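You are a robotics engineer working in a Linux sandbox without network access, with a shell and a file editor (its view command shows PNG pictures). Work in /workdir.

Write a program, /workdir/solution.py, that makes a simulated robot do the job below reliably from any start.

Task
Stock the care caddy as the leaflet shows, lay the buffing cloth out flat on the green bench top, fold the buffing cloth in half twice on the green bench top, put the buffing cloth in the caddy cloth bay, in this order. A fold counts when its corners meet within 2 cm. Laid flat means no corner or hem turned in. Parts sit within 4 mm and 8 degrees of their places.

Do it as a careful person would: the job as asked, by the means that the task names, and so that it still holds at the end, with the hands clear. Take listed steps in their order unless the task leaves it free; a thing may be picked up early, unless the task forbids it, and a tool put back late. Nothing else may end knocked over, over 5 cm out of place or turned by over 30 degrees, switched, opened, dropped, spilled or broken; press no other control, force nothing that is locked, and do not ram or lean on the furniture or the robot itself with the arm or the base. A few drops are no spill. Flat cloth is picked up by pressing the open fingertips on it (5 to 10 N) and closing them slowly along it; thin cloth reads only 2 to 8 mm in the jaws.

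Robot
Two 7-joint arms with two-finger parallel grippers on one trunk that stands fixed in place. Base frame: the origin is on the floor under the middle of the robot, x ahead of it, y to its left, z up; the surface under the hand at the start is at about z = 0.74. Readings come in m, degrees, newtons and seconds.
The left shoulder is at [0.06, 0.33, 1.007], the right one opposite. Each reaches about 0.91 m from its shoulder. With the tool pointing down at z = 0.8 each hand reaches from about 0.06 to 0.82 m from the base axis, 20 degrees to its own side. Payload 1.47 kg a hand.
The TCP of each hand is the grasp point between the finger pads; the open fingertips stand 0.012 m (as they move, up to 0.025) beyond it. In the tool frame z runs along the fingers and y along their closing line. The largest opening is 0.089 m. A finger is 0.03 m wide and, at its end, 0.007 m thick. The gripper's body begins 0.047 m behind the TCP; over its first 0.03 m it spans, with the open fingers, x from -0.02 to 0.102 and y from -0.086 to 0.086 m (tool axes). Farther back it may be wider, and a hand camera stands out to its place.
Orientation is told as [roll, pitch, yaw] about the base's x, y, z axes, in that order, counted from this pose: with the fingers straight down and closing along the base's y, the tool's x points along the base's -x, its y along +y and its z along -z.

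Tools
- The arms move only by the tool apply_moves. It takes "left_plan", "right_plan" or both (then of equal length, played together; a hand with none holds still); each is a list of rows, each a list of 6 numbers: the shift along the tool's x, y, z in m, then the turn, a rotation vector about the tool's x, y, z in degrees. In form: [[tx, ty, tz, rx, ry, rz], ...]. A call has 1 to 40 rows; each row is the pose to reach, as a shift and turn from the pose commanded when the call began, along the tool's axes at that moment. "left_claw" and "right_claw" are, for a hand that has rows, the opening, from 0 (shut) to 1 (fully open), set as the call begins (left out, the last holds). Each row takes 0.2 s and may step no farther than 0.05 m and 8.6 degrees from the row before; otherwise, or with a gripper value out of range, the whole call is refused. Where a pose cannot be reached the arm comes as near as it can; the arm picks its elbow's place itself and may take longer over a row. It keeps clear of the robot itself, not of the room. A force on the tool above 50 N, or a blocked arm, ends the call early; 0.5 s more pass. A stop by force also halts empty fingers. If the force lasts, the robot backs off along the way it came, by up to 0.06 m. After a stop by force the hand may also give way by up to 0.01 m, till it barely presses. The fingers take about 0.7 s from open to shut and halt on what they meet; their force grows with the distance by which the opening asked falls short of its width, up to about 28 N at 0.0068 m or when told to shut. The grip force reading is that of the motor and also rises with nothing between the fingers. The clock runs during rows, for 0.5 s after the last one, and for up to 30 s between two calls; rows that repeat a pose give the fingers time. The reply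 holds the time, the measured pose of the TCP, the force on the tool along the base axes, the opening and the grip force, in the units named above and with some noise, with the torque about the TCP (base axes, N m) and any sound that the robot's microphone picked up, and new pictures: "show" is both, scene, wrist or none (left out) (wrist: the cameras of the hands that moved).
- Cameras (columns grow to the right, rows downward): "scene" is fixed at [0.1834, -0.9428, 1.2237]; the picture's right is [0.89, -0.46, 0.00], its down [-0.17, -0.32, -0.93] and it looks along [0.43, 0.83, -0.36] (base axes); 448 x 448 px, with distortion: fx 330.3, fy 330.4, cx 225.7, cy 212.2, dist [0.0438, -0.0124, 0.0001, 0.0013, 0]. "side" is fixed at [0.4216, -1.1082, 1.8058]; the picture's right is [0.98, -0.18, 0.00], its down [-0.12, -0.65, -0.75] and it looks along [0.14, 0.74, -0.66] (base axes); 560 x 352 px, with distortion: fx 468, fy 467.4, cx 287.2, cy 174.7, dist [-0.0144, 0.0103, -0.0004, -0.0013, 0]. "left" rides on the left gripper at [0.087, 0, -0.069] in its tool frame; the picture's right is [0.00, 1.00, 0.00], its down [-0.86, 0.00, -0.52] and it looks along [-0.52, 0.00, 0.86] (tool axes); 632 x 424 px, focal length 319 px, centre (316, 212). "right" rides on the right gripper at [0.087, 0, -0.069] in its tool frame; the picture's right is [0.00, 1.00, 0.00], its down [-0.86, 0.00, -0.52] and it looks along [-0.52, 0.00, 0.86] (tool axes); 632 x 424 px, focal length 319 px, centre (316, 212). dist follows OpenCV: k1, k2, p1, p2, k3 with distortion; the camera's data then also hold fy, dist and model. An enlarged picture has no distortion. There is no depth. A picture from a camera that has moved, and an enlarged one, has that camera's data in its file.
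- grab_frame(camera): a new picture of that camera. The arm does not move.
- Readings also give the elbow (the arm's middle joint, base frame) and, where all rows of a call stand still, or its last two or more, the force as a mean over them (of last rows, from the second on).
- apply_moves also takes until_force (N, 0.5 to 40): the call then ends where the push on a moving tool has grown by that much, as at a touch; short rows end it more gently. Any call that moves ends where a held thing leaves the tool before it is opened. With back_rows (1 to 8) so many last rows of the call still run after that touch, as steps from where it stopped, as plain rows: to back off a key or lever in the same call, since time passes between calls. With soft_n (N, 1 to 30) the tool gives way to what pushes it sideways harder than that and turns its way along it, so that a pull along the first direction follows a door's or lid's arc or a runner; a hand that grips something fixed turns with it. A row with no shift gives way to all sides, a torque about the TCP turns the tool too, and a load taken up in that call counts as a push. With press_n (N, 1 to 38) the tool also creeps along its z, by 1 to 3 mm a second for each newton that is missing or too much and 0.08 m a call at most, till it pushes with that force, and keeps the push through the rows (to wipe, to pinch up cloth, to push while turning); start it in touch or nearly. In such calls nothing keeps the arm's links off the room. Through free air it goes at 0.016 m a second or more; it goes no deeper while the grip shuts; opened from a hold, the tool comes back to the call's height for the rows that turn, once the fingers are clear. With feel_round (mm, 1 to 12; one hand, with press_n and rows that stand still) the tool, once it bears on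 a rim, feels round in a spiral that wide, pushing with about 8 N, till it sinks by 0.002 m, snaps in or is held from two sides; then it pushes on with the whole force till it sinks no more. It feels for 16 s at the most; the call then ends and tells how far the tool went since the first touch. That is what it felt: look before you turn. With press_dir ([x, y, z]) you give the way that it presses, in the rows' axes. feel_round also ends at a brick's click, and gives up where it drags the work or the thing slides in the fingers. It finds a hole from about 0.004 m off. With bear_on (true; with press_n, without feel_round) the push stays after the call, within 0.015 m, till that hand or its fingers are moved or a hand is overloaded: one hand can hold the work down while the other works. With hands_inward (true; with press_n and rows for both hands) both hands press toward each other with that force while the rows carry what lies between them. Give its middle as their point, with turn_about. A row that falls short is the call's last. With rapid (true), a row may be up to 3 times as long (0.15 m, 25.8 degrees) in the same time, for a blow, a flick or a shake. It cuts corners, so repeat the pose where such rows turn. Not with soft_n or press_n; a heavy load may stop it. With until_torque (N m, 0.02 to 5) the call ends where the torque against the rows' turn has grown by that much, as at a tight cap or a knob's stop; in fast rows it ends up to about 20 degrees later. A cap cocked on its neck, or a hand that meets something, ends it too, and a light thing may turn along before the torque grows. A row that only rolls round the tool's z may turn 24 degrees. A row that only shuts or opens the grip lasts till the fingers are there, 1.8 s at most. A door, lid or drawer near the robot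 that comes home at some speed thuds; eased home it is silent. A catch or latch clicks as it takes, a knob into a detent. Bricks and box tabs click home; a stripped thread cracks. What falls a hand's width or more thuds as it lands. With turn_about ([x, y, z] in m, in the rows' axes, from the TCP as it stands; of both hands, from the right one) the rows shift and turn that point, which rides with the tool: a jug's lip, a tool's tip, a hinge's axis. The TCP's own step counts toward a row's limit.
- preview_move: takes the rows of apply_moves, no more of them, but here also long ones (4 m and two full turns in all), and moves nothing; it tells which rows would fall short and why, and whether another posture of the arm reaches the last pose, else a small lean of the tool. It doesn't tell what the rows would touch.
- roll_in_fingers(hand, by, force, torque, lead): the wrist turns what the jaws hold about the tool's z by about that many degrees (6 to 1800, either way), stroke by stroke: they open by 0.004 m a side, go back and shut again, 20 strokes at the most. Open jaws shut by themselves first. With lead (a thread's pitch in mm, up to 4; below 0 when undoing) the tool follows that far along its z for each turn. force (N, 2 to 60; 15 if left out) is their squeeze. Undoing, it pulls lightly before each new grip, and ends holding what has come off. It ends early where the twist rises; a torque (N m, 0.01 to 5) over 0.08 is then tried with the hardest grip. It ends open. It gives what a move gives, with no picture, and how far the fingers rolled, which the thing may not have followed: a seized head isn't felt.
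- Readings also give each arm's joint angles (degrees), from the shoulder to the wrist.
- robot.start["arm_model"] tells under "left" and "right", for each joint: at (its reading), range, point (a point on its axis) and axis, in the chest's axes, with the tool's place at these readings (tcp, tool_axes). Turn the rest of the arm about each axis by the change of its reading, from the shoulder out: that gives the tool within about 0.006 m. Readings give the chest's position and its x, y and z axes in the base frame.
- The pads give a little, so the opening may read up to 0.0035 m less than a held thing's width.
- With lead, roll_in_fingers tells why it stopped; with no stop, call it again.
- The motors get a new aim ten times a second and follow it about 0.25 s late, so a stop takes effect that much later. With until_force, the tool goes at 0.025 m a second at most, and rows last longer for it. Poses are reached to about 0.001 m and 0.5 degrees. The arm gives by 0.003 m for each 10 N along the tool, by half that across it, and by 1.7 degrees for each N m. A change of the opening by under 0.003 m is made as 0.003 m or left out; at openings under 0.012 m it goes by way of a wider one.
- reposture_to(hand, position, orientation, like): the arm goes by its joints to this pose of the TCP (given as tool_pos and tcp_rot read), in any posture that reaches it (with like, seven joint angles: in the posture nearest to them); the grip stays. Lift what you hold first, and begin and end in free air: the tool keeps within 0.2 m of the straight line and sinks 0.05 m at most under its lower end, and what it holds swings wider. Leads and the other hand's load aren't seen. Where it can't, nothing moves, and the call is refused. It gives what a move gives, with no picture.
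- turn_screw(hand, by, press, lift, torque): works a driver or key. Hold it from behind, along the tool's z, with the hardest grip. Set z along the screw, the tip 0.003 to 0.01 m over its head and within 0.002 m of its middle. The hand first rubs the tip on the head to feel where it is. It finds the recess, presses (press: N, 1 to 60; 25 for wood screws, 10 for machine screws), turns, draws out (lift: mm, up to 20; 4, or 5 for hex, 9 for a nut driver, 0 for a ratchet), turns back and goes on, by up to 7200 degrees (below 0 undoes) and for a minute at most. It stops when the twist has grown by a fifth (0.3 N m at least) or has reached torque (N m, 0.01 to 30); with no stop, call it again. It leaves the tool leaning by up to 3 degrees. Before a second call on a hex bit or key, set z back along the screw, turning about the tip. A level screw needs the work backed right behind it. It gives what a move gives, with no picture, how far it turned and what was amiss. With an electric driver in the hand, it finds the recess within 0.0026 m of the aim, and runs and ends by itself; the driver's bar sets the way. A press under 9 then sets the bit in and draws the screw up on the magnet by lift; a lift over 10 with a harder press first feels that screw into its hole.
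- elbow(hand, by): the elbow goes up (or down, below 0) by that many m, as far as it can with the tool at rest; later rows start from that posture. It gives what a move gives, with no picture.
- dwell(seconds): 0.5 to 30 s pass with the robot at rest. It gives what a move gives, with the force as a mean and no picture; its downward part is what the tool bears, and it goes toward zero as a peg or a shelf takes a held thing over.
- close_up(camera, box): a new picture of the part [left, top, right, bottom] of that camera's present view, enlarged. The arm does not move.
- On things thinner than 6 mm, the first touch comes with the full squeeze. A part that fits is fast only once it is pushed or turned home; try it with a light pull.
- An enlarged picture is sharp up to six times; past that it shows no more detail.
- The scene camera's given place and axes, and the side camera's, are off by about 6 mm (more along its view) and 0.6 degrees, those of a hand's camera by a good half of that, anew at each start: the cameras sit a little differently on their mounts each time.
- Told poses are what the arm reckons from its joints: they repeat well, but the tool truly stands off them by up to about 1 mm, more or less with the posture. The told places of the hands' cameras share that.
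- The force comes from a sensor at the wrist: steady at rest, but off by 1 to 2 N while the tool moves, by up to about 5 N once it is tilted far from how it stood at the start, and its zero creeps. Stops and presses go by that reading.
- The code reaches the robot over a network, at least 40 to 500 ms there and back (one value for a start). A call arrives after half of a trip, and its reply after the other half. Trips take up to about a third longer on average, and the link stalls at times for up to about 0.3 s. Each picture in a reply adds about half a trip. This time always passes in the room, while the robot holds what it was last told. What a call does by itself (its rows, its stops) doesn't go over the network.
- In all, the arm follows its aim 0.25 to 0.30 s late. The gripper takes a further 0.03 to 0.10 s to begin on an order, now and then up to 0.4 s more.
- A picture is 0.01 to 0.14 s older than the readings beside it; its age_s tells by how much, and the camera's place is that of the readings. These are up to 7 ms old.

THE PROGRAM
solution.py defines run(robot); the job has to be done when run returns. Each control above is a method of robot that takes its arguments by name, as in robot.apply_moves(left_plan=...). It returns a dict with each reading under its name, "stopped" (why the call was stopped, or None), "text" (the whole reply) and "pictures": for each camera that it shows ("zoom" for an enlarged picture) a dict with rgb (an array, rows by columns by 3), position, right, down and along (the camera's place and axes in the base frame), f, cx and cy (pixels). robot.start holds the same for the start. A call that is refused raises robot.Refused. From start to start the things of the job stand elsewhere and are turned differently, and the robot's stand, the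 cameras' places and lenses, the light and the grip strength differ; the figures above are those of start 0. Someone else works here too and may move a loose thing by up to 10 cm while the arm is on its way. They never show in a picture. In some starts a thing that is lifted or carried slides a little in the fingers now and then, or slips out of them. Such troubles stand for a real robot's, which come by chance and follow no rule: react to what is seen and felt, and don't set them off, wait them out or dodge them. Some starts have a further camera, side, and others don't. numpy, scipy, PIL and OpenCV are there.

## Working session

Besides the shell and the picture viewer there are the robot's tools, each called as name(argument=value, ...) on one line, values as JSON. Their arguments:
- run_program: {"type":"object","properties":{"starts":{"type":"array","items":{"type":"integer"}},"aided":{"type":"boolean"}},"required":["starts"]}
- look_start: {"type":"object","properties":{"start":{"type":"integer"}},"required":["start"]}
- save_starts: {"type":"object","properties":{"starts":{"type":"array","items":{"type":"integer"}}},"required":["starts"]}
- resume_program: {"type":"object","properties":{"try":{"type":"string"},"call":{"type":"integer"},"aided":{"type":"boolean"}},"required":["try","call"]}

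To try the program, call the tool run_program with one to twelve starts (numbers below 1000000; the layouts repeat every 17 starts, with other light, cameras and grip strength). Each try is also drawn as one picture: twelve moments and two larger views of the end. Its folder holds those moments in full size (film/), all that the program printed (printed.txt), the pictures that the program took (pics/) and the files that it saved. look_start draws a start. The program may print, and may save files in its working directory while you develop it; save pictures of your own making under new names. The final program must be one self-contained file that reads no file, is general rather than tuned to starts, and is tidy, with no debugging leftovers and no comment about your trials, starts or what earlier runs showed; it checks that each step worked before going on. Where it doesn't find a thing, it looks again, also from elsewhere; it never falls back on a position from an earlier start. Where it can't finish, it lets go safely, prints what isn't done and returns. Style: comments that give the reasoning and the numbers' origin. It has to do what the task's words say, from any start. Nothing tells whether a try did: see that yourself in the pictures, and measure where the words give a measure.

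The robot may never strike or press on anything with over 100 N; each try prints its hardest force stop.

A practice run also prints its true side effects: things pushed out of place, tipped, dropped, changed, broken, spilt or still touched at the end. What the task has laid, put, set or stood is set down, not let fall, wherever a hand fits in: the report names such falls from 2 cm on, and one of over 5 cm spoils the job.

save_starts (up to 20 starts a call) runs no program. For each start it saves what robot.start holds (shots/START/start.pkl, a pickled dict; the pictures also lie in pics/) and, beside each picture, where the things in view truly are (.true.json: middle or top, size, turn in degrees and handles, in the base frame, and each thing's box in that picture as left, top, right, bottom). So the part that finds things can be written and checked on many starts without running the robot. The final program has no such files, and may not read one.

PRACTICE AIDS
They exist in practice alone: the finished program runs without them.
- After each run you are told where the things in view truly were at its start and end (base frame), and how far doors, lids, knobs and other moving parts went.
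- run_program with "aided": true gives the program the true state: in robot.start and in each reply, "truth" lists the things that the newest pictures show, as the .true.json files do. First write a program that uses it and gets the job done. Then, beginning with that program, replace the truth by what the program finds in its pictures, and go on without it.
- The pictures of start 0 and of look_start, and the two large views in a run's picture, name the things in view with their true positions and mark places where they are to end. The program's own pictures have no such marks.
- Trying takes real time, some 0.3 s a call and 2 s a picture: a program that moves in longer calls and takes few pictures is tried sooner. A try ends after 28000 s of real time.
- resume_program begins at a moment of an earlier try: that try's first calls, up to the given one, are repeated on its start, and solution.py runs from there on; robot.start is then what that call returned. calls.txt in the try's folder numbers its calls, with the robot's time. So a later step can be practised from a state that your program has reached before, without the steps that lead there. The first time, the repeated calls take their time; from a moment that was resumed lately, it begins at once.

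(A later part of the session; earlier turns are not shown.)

```bash
cd /workdir; sed -n 451,900p dev/g_cloth.py
```

```text
    def tips(self, outline):
        """The outline's tips. Where a fold ends it may look like a corner, so what is known counts for more."""
        tips = outline.tips()
        for tip in tips if len(self.known) else ():
            tip.merit = 1.0 if np.linalg.norm((self.known - tip.point)[:, :2], axis=1).min() < 0.025 else 0.1 * tip.merit
        return tips

    # -- finding two corners of a hem -----------------------------------------------------
    def trails(self, hand):
        """Ways for the fingertips to trail the hanging cloth across the bench, the best first."""
        high, head = BENCH + self.DRAWN + 0.02, at((max(self.near + 0.19, 0.5), self.right + 0.315), BENCH + 0.016)
        tail = at((max(self.near + 0.08, 0.42), self.right - 0.035), high)
        if hand == "right":
            return [[at(self.middle + (0, 0.1, 0), high), at(tail + (0.05, 0.05, 0), head[2])]]
        return [[tail, head - (0.06, 0, 0)]]

    def draw_out(self, outline):
        """One hand lifts the cloth by what looks most like a corner, and trails it across the bench.
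        The left one keeps its hold then; the right one only brings it within the other's reach."""
        def rating(tip):
            tries = sum(np.linalg.norm(tip.point - point) < 0.02 for point in self.spent)
            return tip.merit + 3 * np.linalg.norm(tip.point - outline.centre) - 1.5 * tries

        places = [(tip.point, bearing(tip.inward), tip.merit) for tip in sorted(self.tips(outline), key=rating, reverse=True)]
        for hand in HANDS:
            self.bench.park(OTHER[hand])
            for (place, inward, merit), trail, askew in itertools.product(places[:5] + [(outline.centre, 0, 0)],
                                                                          self.trails(hand), (0, 45, -45, 90)):
                point = outline.bite(place, inward + askew, self.BITE)
                if point is None:
                    continue
                point[2] = self.bench.caddy.height(point)
                points = [point, at(point, BENCH + 0.2)] + trail
                routes = [self.route(hand, points, inward + askew + side, wrap(170 - inward - askew - side)) for side in (90, -90)]
                plan = self.plan({hand: sorted(filter(None, routes), key=lambda path: round(path[1][1][2, 2], 1))})
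                if plan is None:
                    continue
                self.debug("trail", [], place, (askew / 1e3, merit, len(trail) / 1e3))
                self.spent.append(place)
                if self.pinch(*plan, self.LIGHT):
                    self.way, self.cornered = unit(at(trail[-1] - trail[0], 0)), [hand] * bool(merit > 0.5)
                    self.joins, self.opened = 0, False
                    self.moved(at(trail[-1] - 0.19 * self.way, BENCH))
                    self.carry(part_of(plan[0], 2, None), step=0.04)
                    self.debug("trailed", [hand])
                    if hand == "right":
                        self.set_down()
                return
        raise Failed("no hand can get at the cloth")

    def take_second(self, outline):
        """One hand holds the cloth, which has trailed behind it. What trailed farthest is one of its own corners,
        and lies smooth: the other hand takes that, and both lay it down. Hung from any point and such a corner,
        the cloth lands as a triangle. Its apex is the corner next to that one, so the second time they have a hem."""
        (keeper,), taker, self.joins = self.holding, OTHER[self.holding[0]], self.joins + 1
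        held = at(self.fingertip(keeper), outline.z)
        tips = sorted((tip for tip in outline.tips() if np.linalg.norm(tip.point - held) > 0.165),
                      key=lambda tip: (tip.point - held) @ self.way - 0.08 * tip.merit)
        self.debug("drawn", [keeper], *[(tip.merit, np.linalg.norm(tip.point - held), (held - tip.point) @ self.way) for tip in tips[:4]])
        for tip in tips[:2] if self.held() and outline.area < 0.64 * SIDE ** 2 and self.joins < 6 else ():
            tries = sum(np.linalg.norm(tip.point - point) < 0.03 for point in self.spent)
            plan = tries < 2 and (held - tip.point) @ self.way > 0.09 and self.join_plan(outline, tip)
            if plan:
                paths, joints = plan
                self.debug("join", [], tip.point, (tip.merit,))
                self.spent.append(tip.point)
                self.carry({keeper: paths[keeper][1:2]})
                self.rig.swing_elbow(keeper, joints[keeper])
                if self.pinch({taker: paths[taker]}, joints, self.LIGHT, thickest=1.0 if tries else self.SINGLE):
                    self.cornered.append(taker)
                    self.stretch_and_lay(paths)
                return
        self.bench.park(taker)
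        if self.rest and self.held():
            self.unroll(self.rest)
        self.set_down()

    def join_plan(self, outline, tip):
        """A plan for the free hand to take that tip, and for both to lay the cloth; or None."""
        rig, (keeper,), taker = self.rig, self.holding, OTHER[self.holding[0]]
        held, yaw = at(self.fingertip(keeper), BENCH + 0.012), bearing(-rig.pose(keeper)[1][:, 0])
        line = bearing(tip.point - held) + 180 * (keeper == "right")        # from the left hand to the right one
        if self.rest and np.linalg.norm(tip.point - held) < 0.3:
            twist, courses = self.twist(tip, line), self.courses(heading(0))
            closings = [self.closing(tip, line, askew) + twist for askew in (0, 45)]
        else:
            # The half of the triangle that hangs nearer to the robot will lie on top. The pleat is made along its hem.
            twist, end = 0, np.clip(self.near + 0.21, 0.53, 0.65)
            courses = [(self.edge, end - back, 0.18) for back in (0, 0.03)]       # 0.18 m of a triangle hang
            courses += [(max(end - back - 0.22, self.near - 0.02), end - back) for back in (0, 0.03)]
            closings = [line + by * (1 if taker == "right" else -1) for by in (-45, 0, 90)]
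        pinches = [(outline.bite(tip.point, closing, self.BITE), closing) for closing in closings]
        pinches = sorted((p for p in pinches if p[0] is not None), key=lambda p: max(np.linalg.norm(p[0] - tip.point), 0.052))
        for (pinch, closing), least in itertools.product(pinches, (0, 10)):
            lean = {"partner": line + 180 * (taker == "right") + twist, "least": least} if least else {}
            if not self.plan({keeper: [[rig.pose(keeper)] * 2], taker: self.routes(taker, [at(pinch, BENCH)], closing, **lean)}):
                continue
            ends, turned = {keeper: held, taker: at(pinch, BENCH)}, wrap(-90 - line)
            for course in courses:
                points = self.lay_points([ends[hand] for hand in HANDS], *course)
                taking = self.routes(taker, points[taker], closing, turned - twist, **lean)
                keeping = (self.route(keeper, points[keeper], yaw, turned + by, (0.01, 0.02)) for by in (0, 35, -35))
                plan = taking and self.plan({keeper: [path[1:2] + path[1:] for path in keeping if path], taker: taking})
                if plan:
                    return plan
        return None

    # -- laying it out flat -----------------------------------------------------------
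    def pairs(self, outline):
        """Pairs of tips that may be the ends of a hem, one for the left hand and one for the right; the likeliest first."""
        rated, mostly_open = [], outline.area > 0.6 * SIDE ** 2
        for a, b in itertools.permutations(self.tips(outline), 2):
            way, length = unit(b.point - a.point), np.linalg.norm(b.point - a.point)
            if way[1] > 0.15 or length < 0.16:
                continue
            angles = np.degrees(np.arccos(np.clip([a.inward @ way, -b.inward @ way], -1, 1)))
            angles *= np.sign(cross2(way, np.array([a.inward, b.inward]))) * np.sign(cross2(way, outline.centre - a.point))
            across = cross2(way, outline.points - a.point[:2])
            beyond = min(across.max(), -across.min())       # a hem has all of the cloth on one side
            hem = np.exp(-(max(abs(length - 0.28) - 0.02, 0) / 0.03) ** 2 - (((angles - 45) / 40) ** 2).sum() - (beyond / 0.05) ** 2)
            merits = (0.1 + a.merit) * (0.1 + b.merit)
            if mostly_open:
                # Laid by its near hem, it is turned over, and what was tucked under
                # comes out. A side that lies straight and is short ends at a fold.
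                merits *= (1 - 0.7 * unit((a.point + b.point) / 2 - outline.centre)[0]) * np.interp(length, (0.245, 0.275), (0.15, 1))
            tries = sum(np.linalg.norm(tip.point - point) < 0.03 for tip in (a, b) for point in self.spent)
            if hem > 0.01 if mostly_open else hem > 0.15 and max(a.merit, b.merit) > 0.5 and tries < 2:
                rated.append((merits * hem * 0.6 ** tries * (1 - 0.3 * way[1]), a, b))
        return [pair for _, *pair in sorted(rated, key=lambda r: -r[0])]

    def courses(self, way):
        """Courses on which to lay the cloth along that way, the best first: the x at which it begins to
        come down, and the x at which the fingertips land. As far apart as what hangs, they land it taut."""
        courses = [(self.near + back, self.near + back + travel) for back, travel in ((0, 0.25), (0, 0.22), (0.02, 0.2), (0.03, 0.16))]
        if way[0] < 0:
            return [(end + 0.06, start + 0.08) for start, end in courses]
        return [(self.edge, self.near + 0.24), (self.edge, self.near + 0.21)] + courses

    def lay_points(self, pinches, start, end, hanging=HANGING):
        """Where the fingertips go that pinch at these points. Side by side they lift
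        the cloth till it hangs free, and trail it on that course into its place."""
        left, right = pinches
        way, lap = np.sign(end - start), start < self.front
        stages = [(max(start, self.near), self.HANGING + 0.028)]
        stages += [(start, self.HANGING + 0.028), (start, hanging - 0.05)] if lap else [(start + 0.005 * way, self.HANGING + 0.01)]
        stages += [(end, max(self.HANGING - abs(end - start), 0) + 0.035), (end, 0.016), (end + 0.075 * way, 0.009)]
        span = np.linalg.norm(right - left) * heading(90)
        y = self.right + 0.015 - max(span[1] - 0.26, 0) / 2
        stages = [np.array([x, y - self.aside * (x < end), BENCH + z]) for x, z in stages]
        shift = stages[0] + span / 2 - (left + right) / 2
        return {hand: [point, at(point + 0.25 * shift, BENCH + 0.12)] + [stage + side * span for stage in stages]
                for hand, point, side in zip(HANDS, pinches, (1, 0))}

    @staticmethod
    def twist(tip, line):
        """By how much the hem at an own corner runs off the line between the hands."""
        return (tip.merit > 0.3) * np.clip(wrap(bearing(tip.inward) - line - 45, 90), -30, 30)

    @staticmethod
    def closing(tip, line, askew):
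        """The heading along which the fingers close at an end of a hem. Pleats that run along the hem
        let the cloth hang as a plain sheet; the more they are `askew` to it, the more they turn its sides in."""
        return line + np.copysign(90 - askew, wrap(bearing(tip.inward) - line, 180))

    def lay_plan(self, outline, tips, askew, course):
        """A plan for laying the cloth by these tips, or None."""
        line = bearing(tips[1].point - tips[0].point)
        twists = [self.twist(tip, line) for tip in tips]
        closings = [self.closing(tip, line, askew) + twist for tip, twist in zip(tips, twists)]
        pinches = [outline.bite(tip.point, closing, self.BITE) for tip, closing in zip(tips, closings)]
        if any(point is None for point in pinches):
            return None
        points = self.lay_points([at(point, BENCH) for point in pinches], *course)
        close = np.linalg.norm(pinches[1] - pinches[0]) < 0.215 and askew == 0      # upright, the wrists need that much
        routes = {}
        for hand, closing, twist, partner in zip(HANDS[::-1], closings[::-1], twists[::-1], (line + 180, line)):
            lean = {"partner": partner + twist, "least": 10} if close else {}
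            routes[hand] = self.routes(hand, points[hand], closing, wrap(-90 - line) - twist, **lean)
            if not routes[hand]:
                return None
        return self.plan(routes)

    def lay_out(self, outline):
        """Take a hem in both hands, draw it taut, and lay the cloth down. False if no hem shows or none is in reach."""
        for a, b in self.pairs(outline)[:5]:
            way = heading(180 * (cross2(b.point - a.point, outline.centre - a.point) < 0))
            for askew, course in itertools.product((0, 45), self.courses(way)):
                plan = self.lay_plan(outline, (a, b), askew, course)
                if plan is not None:
                    self.debug("chose", [], a.point, b.point, (a.merit, b.merit), (askew / 1e3, way[0] / 1e3, abs(course[1] - course[0])))
                    self.spent += [a.point, b.point]
                    # Where it lies double, a light pinch may get the top layer alone, and the rest falls open.
                    opened = outline.area > 0.6 * SIDE ** 2
                    if self.pinch(*plan, self.PRESS if opened else self.LIGHT):
                        self.opened, self.joins = opened, 0
                        self.cornered = [hand for merit, hand in sorted(zip((a.merit, b.merit), HANDS)) if merit > 0.5 and not opened]
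                        self.stretch_and_lay(plan[0])
                    return True
        return False

    def stretch_and_lay(self, paths):
        """Lift the cloth; the left hand draws it taut, as far as the wall lets it; then both lay it
        down. Unless they have a hem between them, a hand that has a corner keeps its hold."""
        rig, (pos, rot) = self.rig, paths["left"][3]
        self.moved(self.middle)
        self.way = heading(180 * (paths["right"][-1][0][0] < paths["right"][3][0][0]))

        def widened(by):
            return {"left": [(p + (0, by, 0), r) for p, r in paths["left"][3:]], "right": paths["right"][3:]}

        def possible(paths):
            return all(self.clear(pose, 0.02) for pose in paths["left"][-3:]) and rig.rehearse(paths, choices=4)

        self.carry(part_of(paths, 2, 4), step=0.03)
        most = min(1.3 * SIDE - (pos[1] - paths["right"][3][0][1]), 0.2)
        most = next((by for by in np.arange(most, 0, -0.02) if possible(widened(by))), 0.0)
        if most and self.held() and rig.prepare({"left": widened(most)["left"][:1]}):
            rig.go("left", pos + (0, most, 0), rot, step=0.005, until_force=2.0)
        self.debug("stretched", HANDS)
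        # Eased by 4 mm, the hem lands straight but not under strain.
        paths = widened(max(rig.pose("left")[0][1] - pos[1] - 0.004, 0))
        rig.prepare(paths)
        self.carry(part_of(paths, 0, -2), step=0.03)
        self.carry(part_of(paths, -2, -1))
        cornered = [hand for hand in self.cornered if self.PLEAT < rig.opening(hand) < self.SINGLE + 0.001]
        hem = len(cornered) == 2 and np.linalg.norm(self.fingertip("left") - self.fingertip("right")) < SIDE - 0.01
        self.cornered = [] if hem else cornered[-1:]
        self.rest = {hand: paths[hand] for hand in self.cornered}
        self.unroll({hand: paths[hand] for hand in HANDS if hand not in self.cornered})

    def shift(self, outline, leeway):
        """Slide the cloth into its place and square it up, under two fingertips set wide apart. False if it is there, give or take
        the leeway (twice that toward the open sides). Once folded, it is turned with its fold to the right, so that the hands can
        take it side by side, and its loose corners will lie away from the bottles."""
        centre, _, angle = cv2.minAreaRect(outline.points.astype(np.float32))
        turned = wrap(self.variant("face", -90) - bearing(outline.side(self.spines[0])[1])) if self.folds else -wrap(angle, 90)
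        off = np.array([outline.points.min(0) + SIDE / 2, outline.points.max(0) - SIDE / 2]) - self.middle[:2]
        if self.shifts > 2 or off[0].min() > -leeway and off[1].max() < 2 * leeway and (not self.folds or abs(turned) < 20):
            return False
        centre, opening = at(centre, BENCH), 0.07
        way = unit(self.middle - centre)
        # They stand ahead of its middle, so that most of it is pulled.
        for ahead, closing in itertools.product((0,) if self.folds else (0.06, 0), (90 - turned / 2, -turned / 2)):
            points = [centre + ahead * way, self.middle + turn(UP, np.radians(turned)) @ (ahead * way)]
            plan = self.plan_for_one(points, closing, turned, (opening, opening), turning=(1, 2))
            if plan is not None:
                (hand, (_, start, end)), = plan[0].items()
                self.debug("shift", [], self.middle - centre, (turned / 1e3,))
                self.spot, self.shifts = self.middle, self.shifts + 1
                self.spines = [turn(UP, np.radians(turned)) @ spine for spine in self.spines]
                self.press_on(*plan, bite=opening, press=5)
                self.rig.go(hand, self.rig.pose(hand)[0] + end[0] - start[0], end[1], step=0.01, degrees=3, anyway=True, press_n=5)
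                self.lift_off()
                return True
        return False

    def wipe(self, outline):
        """Wipe out what hems show turned in, two at once if both hands get there. One finger holds the cloth
        down; the other goes outward as the hand opens, meets the hem and pushes it over. That draws ridges
        out too. False if nothing shows but where it was wiped in vain, or if it was twice in a row."""
        vain = [places for places, area in self.wiped if outline.area < area + 0.015 * SIDE ** 2]
        flaps = [(point, way) for point, way in outline.flaps()
                 if len(vain) < 2 and all(np.linalg.norm(point - outline.middle - place) > 0.05 for place in sum(vain, []))]
        options = [dict(zip(HANDS, pair)) for pair in itertools.permutations(flaps[:4], 2) if pair[0][0][1] > pair[1][0][1] + 0.17]
        options += [{hand: flap} for flap in flaps for hand in HANDS[::-1]]
        openings = (0.013, 0.033, 0.052, 0.068, 0.08, FULL_OPENING)
        for aside, strokes in itertools.product((0, 35, -35), options):
            routes = {hand: self.routes(hand, [at(point + by * heading(way + aside), BENCH) for by in (0, 0.038)], way + aside,
                                        openings=(openings[0], openings[-1])) for hand, (point, way) in strokes.items()}
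            if "right" not in strokes and routes["left"]:
                self.bench.park("right")
            plan = self.plan(routes)
            if plan is not None:
                self.debug("wipe", [], *[(*point[:2], (way + aside) / 1e3) for point, way in strokes.values()])
                self.wiped.append(([point - outline.middle for point, _ in strokes.values()], outline.area))
                stays = {hand: -heading(way + aside) for hand, (_, way) in strokes.items()}
                higher, steep = self.variant("higher", (0.0012, 0.03))

                def tipped(hand, opening):
                    """So that the finger that holds bears more than the one that wipes."""
                    return turn(np.cross(UP, stays[hand]), min(higher / (opening + 0.007), steep)) @ plan[0][hand][1][1]

                paths = {hand: [above, (pos + tip_length(0.01) * (rot - tipped(hand, 0))[:, 2], tipped(hand, 0))]
                         for hand, (above, (pos, rot), _) in plan[0].items()}
                self.press_on(paths, plan[1], bite=openings[0], press=5)
                self.slide(stays, openings, 5, tipped)
                self.lift_off()
                return True
        return False

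    # -- folding and putting away -------------------------------------------------------
    def fold(self, outline):
        """Both hands pinch up the cloth's middle line at its ends, so each corner hangs straight below a hand. They draw the
        halves up over the bench's edge, which combs them together, and trail them down. Then the fold faces away from the robot."""
        hanging, middles = self.HANGING / 2, outline.middles()
        high, end = hanging + 0.03, self.near + hanging + 0.015
        stages = [(self.edge, high), (self.edge, hanging - 0.04), (end, 0.035), (end, 0.016), (end + 0.045, 0.01)]
        lines = [pair for ends in (middles[0::2], middles[1::2]) for pair in (ends, ends[::-1])]
        for left, right in sorted(((a, b) for a, b in lines if (a - b)[1] > -0.05), key=lambda ends: (ends[1] - ends[0])[1]):
            line, half = unit(left - right), np.linalg.norm(left - right) / 2 - 0.017       # the fingers stand just within the sides
            # The half that will lie beneath is given a little more, which it takes up in the bend at the fingertips.
            centre, turned = at((left + right) / 2 + 0.001 * np.cross(UP, line), BENCH), wrap(90 - bearing(line))
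            course = [at((x, self.right + 0.02 + half - self.aside * (x < end)), BENCH + z) for x, z in stages]
            course = [centre, centre + high * UP, (centre + high * UP + course[0]) / 2] + course
            across = [line, line, unit(line + heading(90))] + [heading(90)] * len(stages)
            plan = self.plan({hand: self.routes(hand, [point + side * way for point, way in zip(course, across)], -turned, turned, turning=(2, 4))
                              for hand, side in zip(HANDS, (half, -half))})
            if plan is not None:
                self.debug("fold", [], (turned / 1e3,))
                # A pleat that props the jaws open has taken in more on one side.
                if self.pinch(*plan, self.PRESS, thickest=self.SINGLE + 0.001 if self.misses < 3 else 1.0):
                    self.spines = [heading(0)]
                    self.lay_fold(plan[0], course[-2])
                return True
        return False

    def fold_again(self, outline):
        """The strip is taken by its middle line too, and laid as in `fold`. The hands are so close that their wrists lean apart."""
        hanging, tent = (SIDE - self.WIDE) / 2, self.variant("tent", 0.055)
        high, end = hanging + 0.03, self.near + hanging + 0.015
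        # The fingers keep low over the edge: the stiff lower half would bulge forward, if they left it room.
        stages = [(self.edge, high), (self.edge, 0.026), (self.front, 0.016), (end - 0.03, 0.016), (end, 0.027), (end + 0.053, 0.025)]
        first = "left" if self.spines[0][1] > 0 else "right"
        ends = {first: outline.side(self.spines[0])[0], OTHER[first]: outline.side(-self.spines[0])[0]}
        line = unit(ends["left"] - ends["right"])
        # The leaning fingertips bear on the first fold with their corners. The half that will
        # lie beneath is given a little more, which it takes up in the bend at the fingertips.
        left, right = (ends[hand] - side * (0.007 if hand == first else self.variant("inset2", 0.055)) * line for hand, side in zip(HANDS, (1, -1)))
        centre, half = (left + right) / 2 + self.variant("bias2", 0.004) * np.cross(UP, line), np.linalg.norm(left - right) / 2
        course = [at((x, self.right + 0.03 + half - self.aside * (x < end - 0.03)), BENCH + z) for x, z in stages]
        course = [centre, centre + tent * UP, centre + high * UP] + course
        across, turned = [line] * 3 + [heading(90)] * len(stages), wrap(90 - bearing(line))
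        points = {hand: [point + side * way for point, way in zip(course, across)] for hand, side in zip(HANDS, (half, -half))}
        # The ridge slopes down to the open side, so the hand there stays low, and leans with it.
        points[OTHER[first]][:2] = [at(points[OTHER[first]][0], BENCH + self.variant("low", 0.016))] * 2
        slope = {first: 0, OTHER[first]: self.variant("slope", 10) * (np.arange(len(course) + 1) < 3)}
        for least in (20, 25, 30):
            plan = self.plan({hand: self.routes(hand, points[hand], -turned, turned, (self.WIDE, 0.02), partner - turned, least + slope[hand], (3, 4))
                              for hand, partner in zip(HANDS, (-90, 90))})
            if plan is not None:
                self.debug("again", [], (turned / 1e3, least / 1e3))
                if self.pinch_double(*plan, first):
                    self.spines = [heading(90 if first == "left" else -90), heading(0)]
                    self.lay_fold(part_of(plan[0], 1, None), course[-2])
                return True
        return False

    def lay_fold(self, paths, landing):
        self.folds += 1
        self.moved(at(landing - (0.05, 0, 0), BENCH))
        self.carry(part_of(paths, 2, -2), step=0.03)
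        self.carry(part_of(paths, -2, -1))
        self.unroll(paths, pat=True)

    def put_away(self, outline):
        """Lift the folded cloth by a deep bite at a fold, the last one if it can be, which wraps all the layers. Hanging,
        they fan out. So their hems are drawn over the caddy's rim, which combs them together, and trailed into the bay.
        It comes in from the front, where the opening hand stays clear of the bottles."""
        self.bench.check_caddy()
        caddy = self.bench.caddy
        bay, way = caddy.point(Caddy.BAY, Caddy.BAY_FLOOR), heading(np.degrees(caddy.pose[2]))
        taken = self.variant("taken3", 0.055)
        rim, end, hanging = at(bay - Caddy.BAY_HALF * way, Caddy.TOP), bay + (SIDE / 4 - taken) * way, SIDE / 2 - taken
        comb = rim + (hanging - self.variant("lap", 0.015)) * UP
        # At the end of its reach, the hand cannot open with both fingertips down.
        for spine, (spread, raised) in itertools.product(self.spines[::-1], ((taken, 0), (0.025, 0.006))):
            edge, out = outline.side(spine)
            points = [self.scoop_point(edge, -out, taken), edge - (taken + 0.02) * out + 0.06 * UP,
                      edge - (taken + 0.06) * out + (hanging + 0.045) * UP, comb - 0.05 * way, comb + 0.04 * way,
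                      rim + (hanging + 0.003) * (0.8 * way + 0.6 * UP), end - 0.015 * way + 0.045 * UP, end + spread / 2 * way + raised * UP]
            # It turns when the cloth hangs free.
            plan = self.plan_for_one(points, bearing(out), wrap(bearing(way) - bearing(out)), (taken + self.BESIDE, spread), turning=(3, 4))
            if plan is not None:
                (hand, path), = plan[0].items()
                self.debug("away", [], edge, (len(plan[0].get("left", ())) / 1e3, bearing(out) / 1e3))
                if self.scoop(plan, {hand: -out}, taken, 4):
                    self.moved(bay)
                    self.carry({hand: path[2:-1] + [(path[-1][0] - spread / 2 * way + 0.012 * UP, path[-1][1])]})
                    self.debug("laid", self.holding)
                    self.rig.grip(hand, 0, rows=4, press_n=3)
                    self.slide({hand: -way}, np.linspace(0.005, spread, 4), 3)
                    self.lift_off()
                return True
        return False

    def in_bay(self, outline):
        caddy = self.bench.caddy
        local = (np.c_[outline.points, np.zeros(len(outline.points))] - caddy.point(Caddy.BAY, 0)) @ turn(UP, caddy.pose[2])
        return np.abs(local).max() < Caddy.BAY_HALF + 0.002

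    # -- the whole of it ----------------------------------------------------------------
    def advance(self, outline):
        """Make the move that this look calls for. True if none is left."""
        folds = self.folds or 0
        if self.holding:
            self.take_second(outline)
            return False
        if self.neat(outline, folds) and (folds < 2 or self.stacked(outline)):
            if folds == 2 and self.in_bay(outline):
                return True
            if folds < 2 and self.shift(outline, 0.022):
                return False
            self.folds, self.misses = folds, self.misses + 1
            moved = self.misses < 5 and (self.fold, self.fold_again, self.put_away)[folds](outline)
        else:
            moved = (not folds and outline.area > (0.72 if self.opened else 0.85) * SIDE ** 2
                     and (self.shift(outline, 0.03 if outline.whole else 0.005) or self.wipe(outline)))
        if not moved:       # a fold that came out untidy, or lies out of reach, is opened and laid flat again
            if folds and outline.area < 1.15 * SIDE ** 2 / 2 ** folds:
                self.known = self.loose_corners(outline)
            self.folds = None
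            if folds or not (self.lay_out(outline) or outline.area > 0.6 * SIDE ** 2 and self.shift(outline, 0.022)):
                self.draw_out(outline)
        return False

    def stow(self):
        for _ in range(self.variant("rounds", 150)):
            try:
                outline = self.look()
                self.debug("sides", [], outline)
                if self.advance(outline):
                    return
            except (Failed, self.rig.robot.Refused) as trouble:
                print(f"With the cloth: {trouble}.")
                self.set_down()
                self.bench.stand_back()
        self.set_down()
        raise Failed("the cloth is not folded and in its bay")
```

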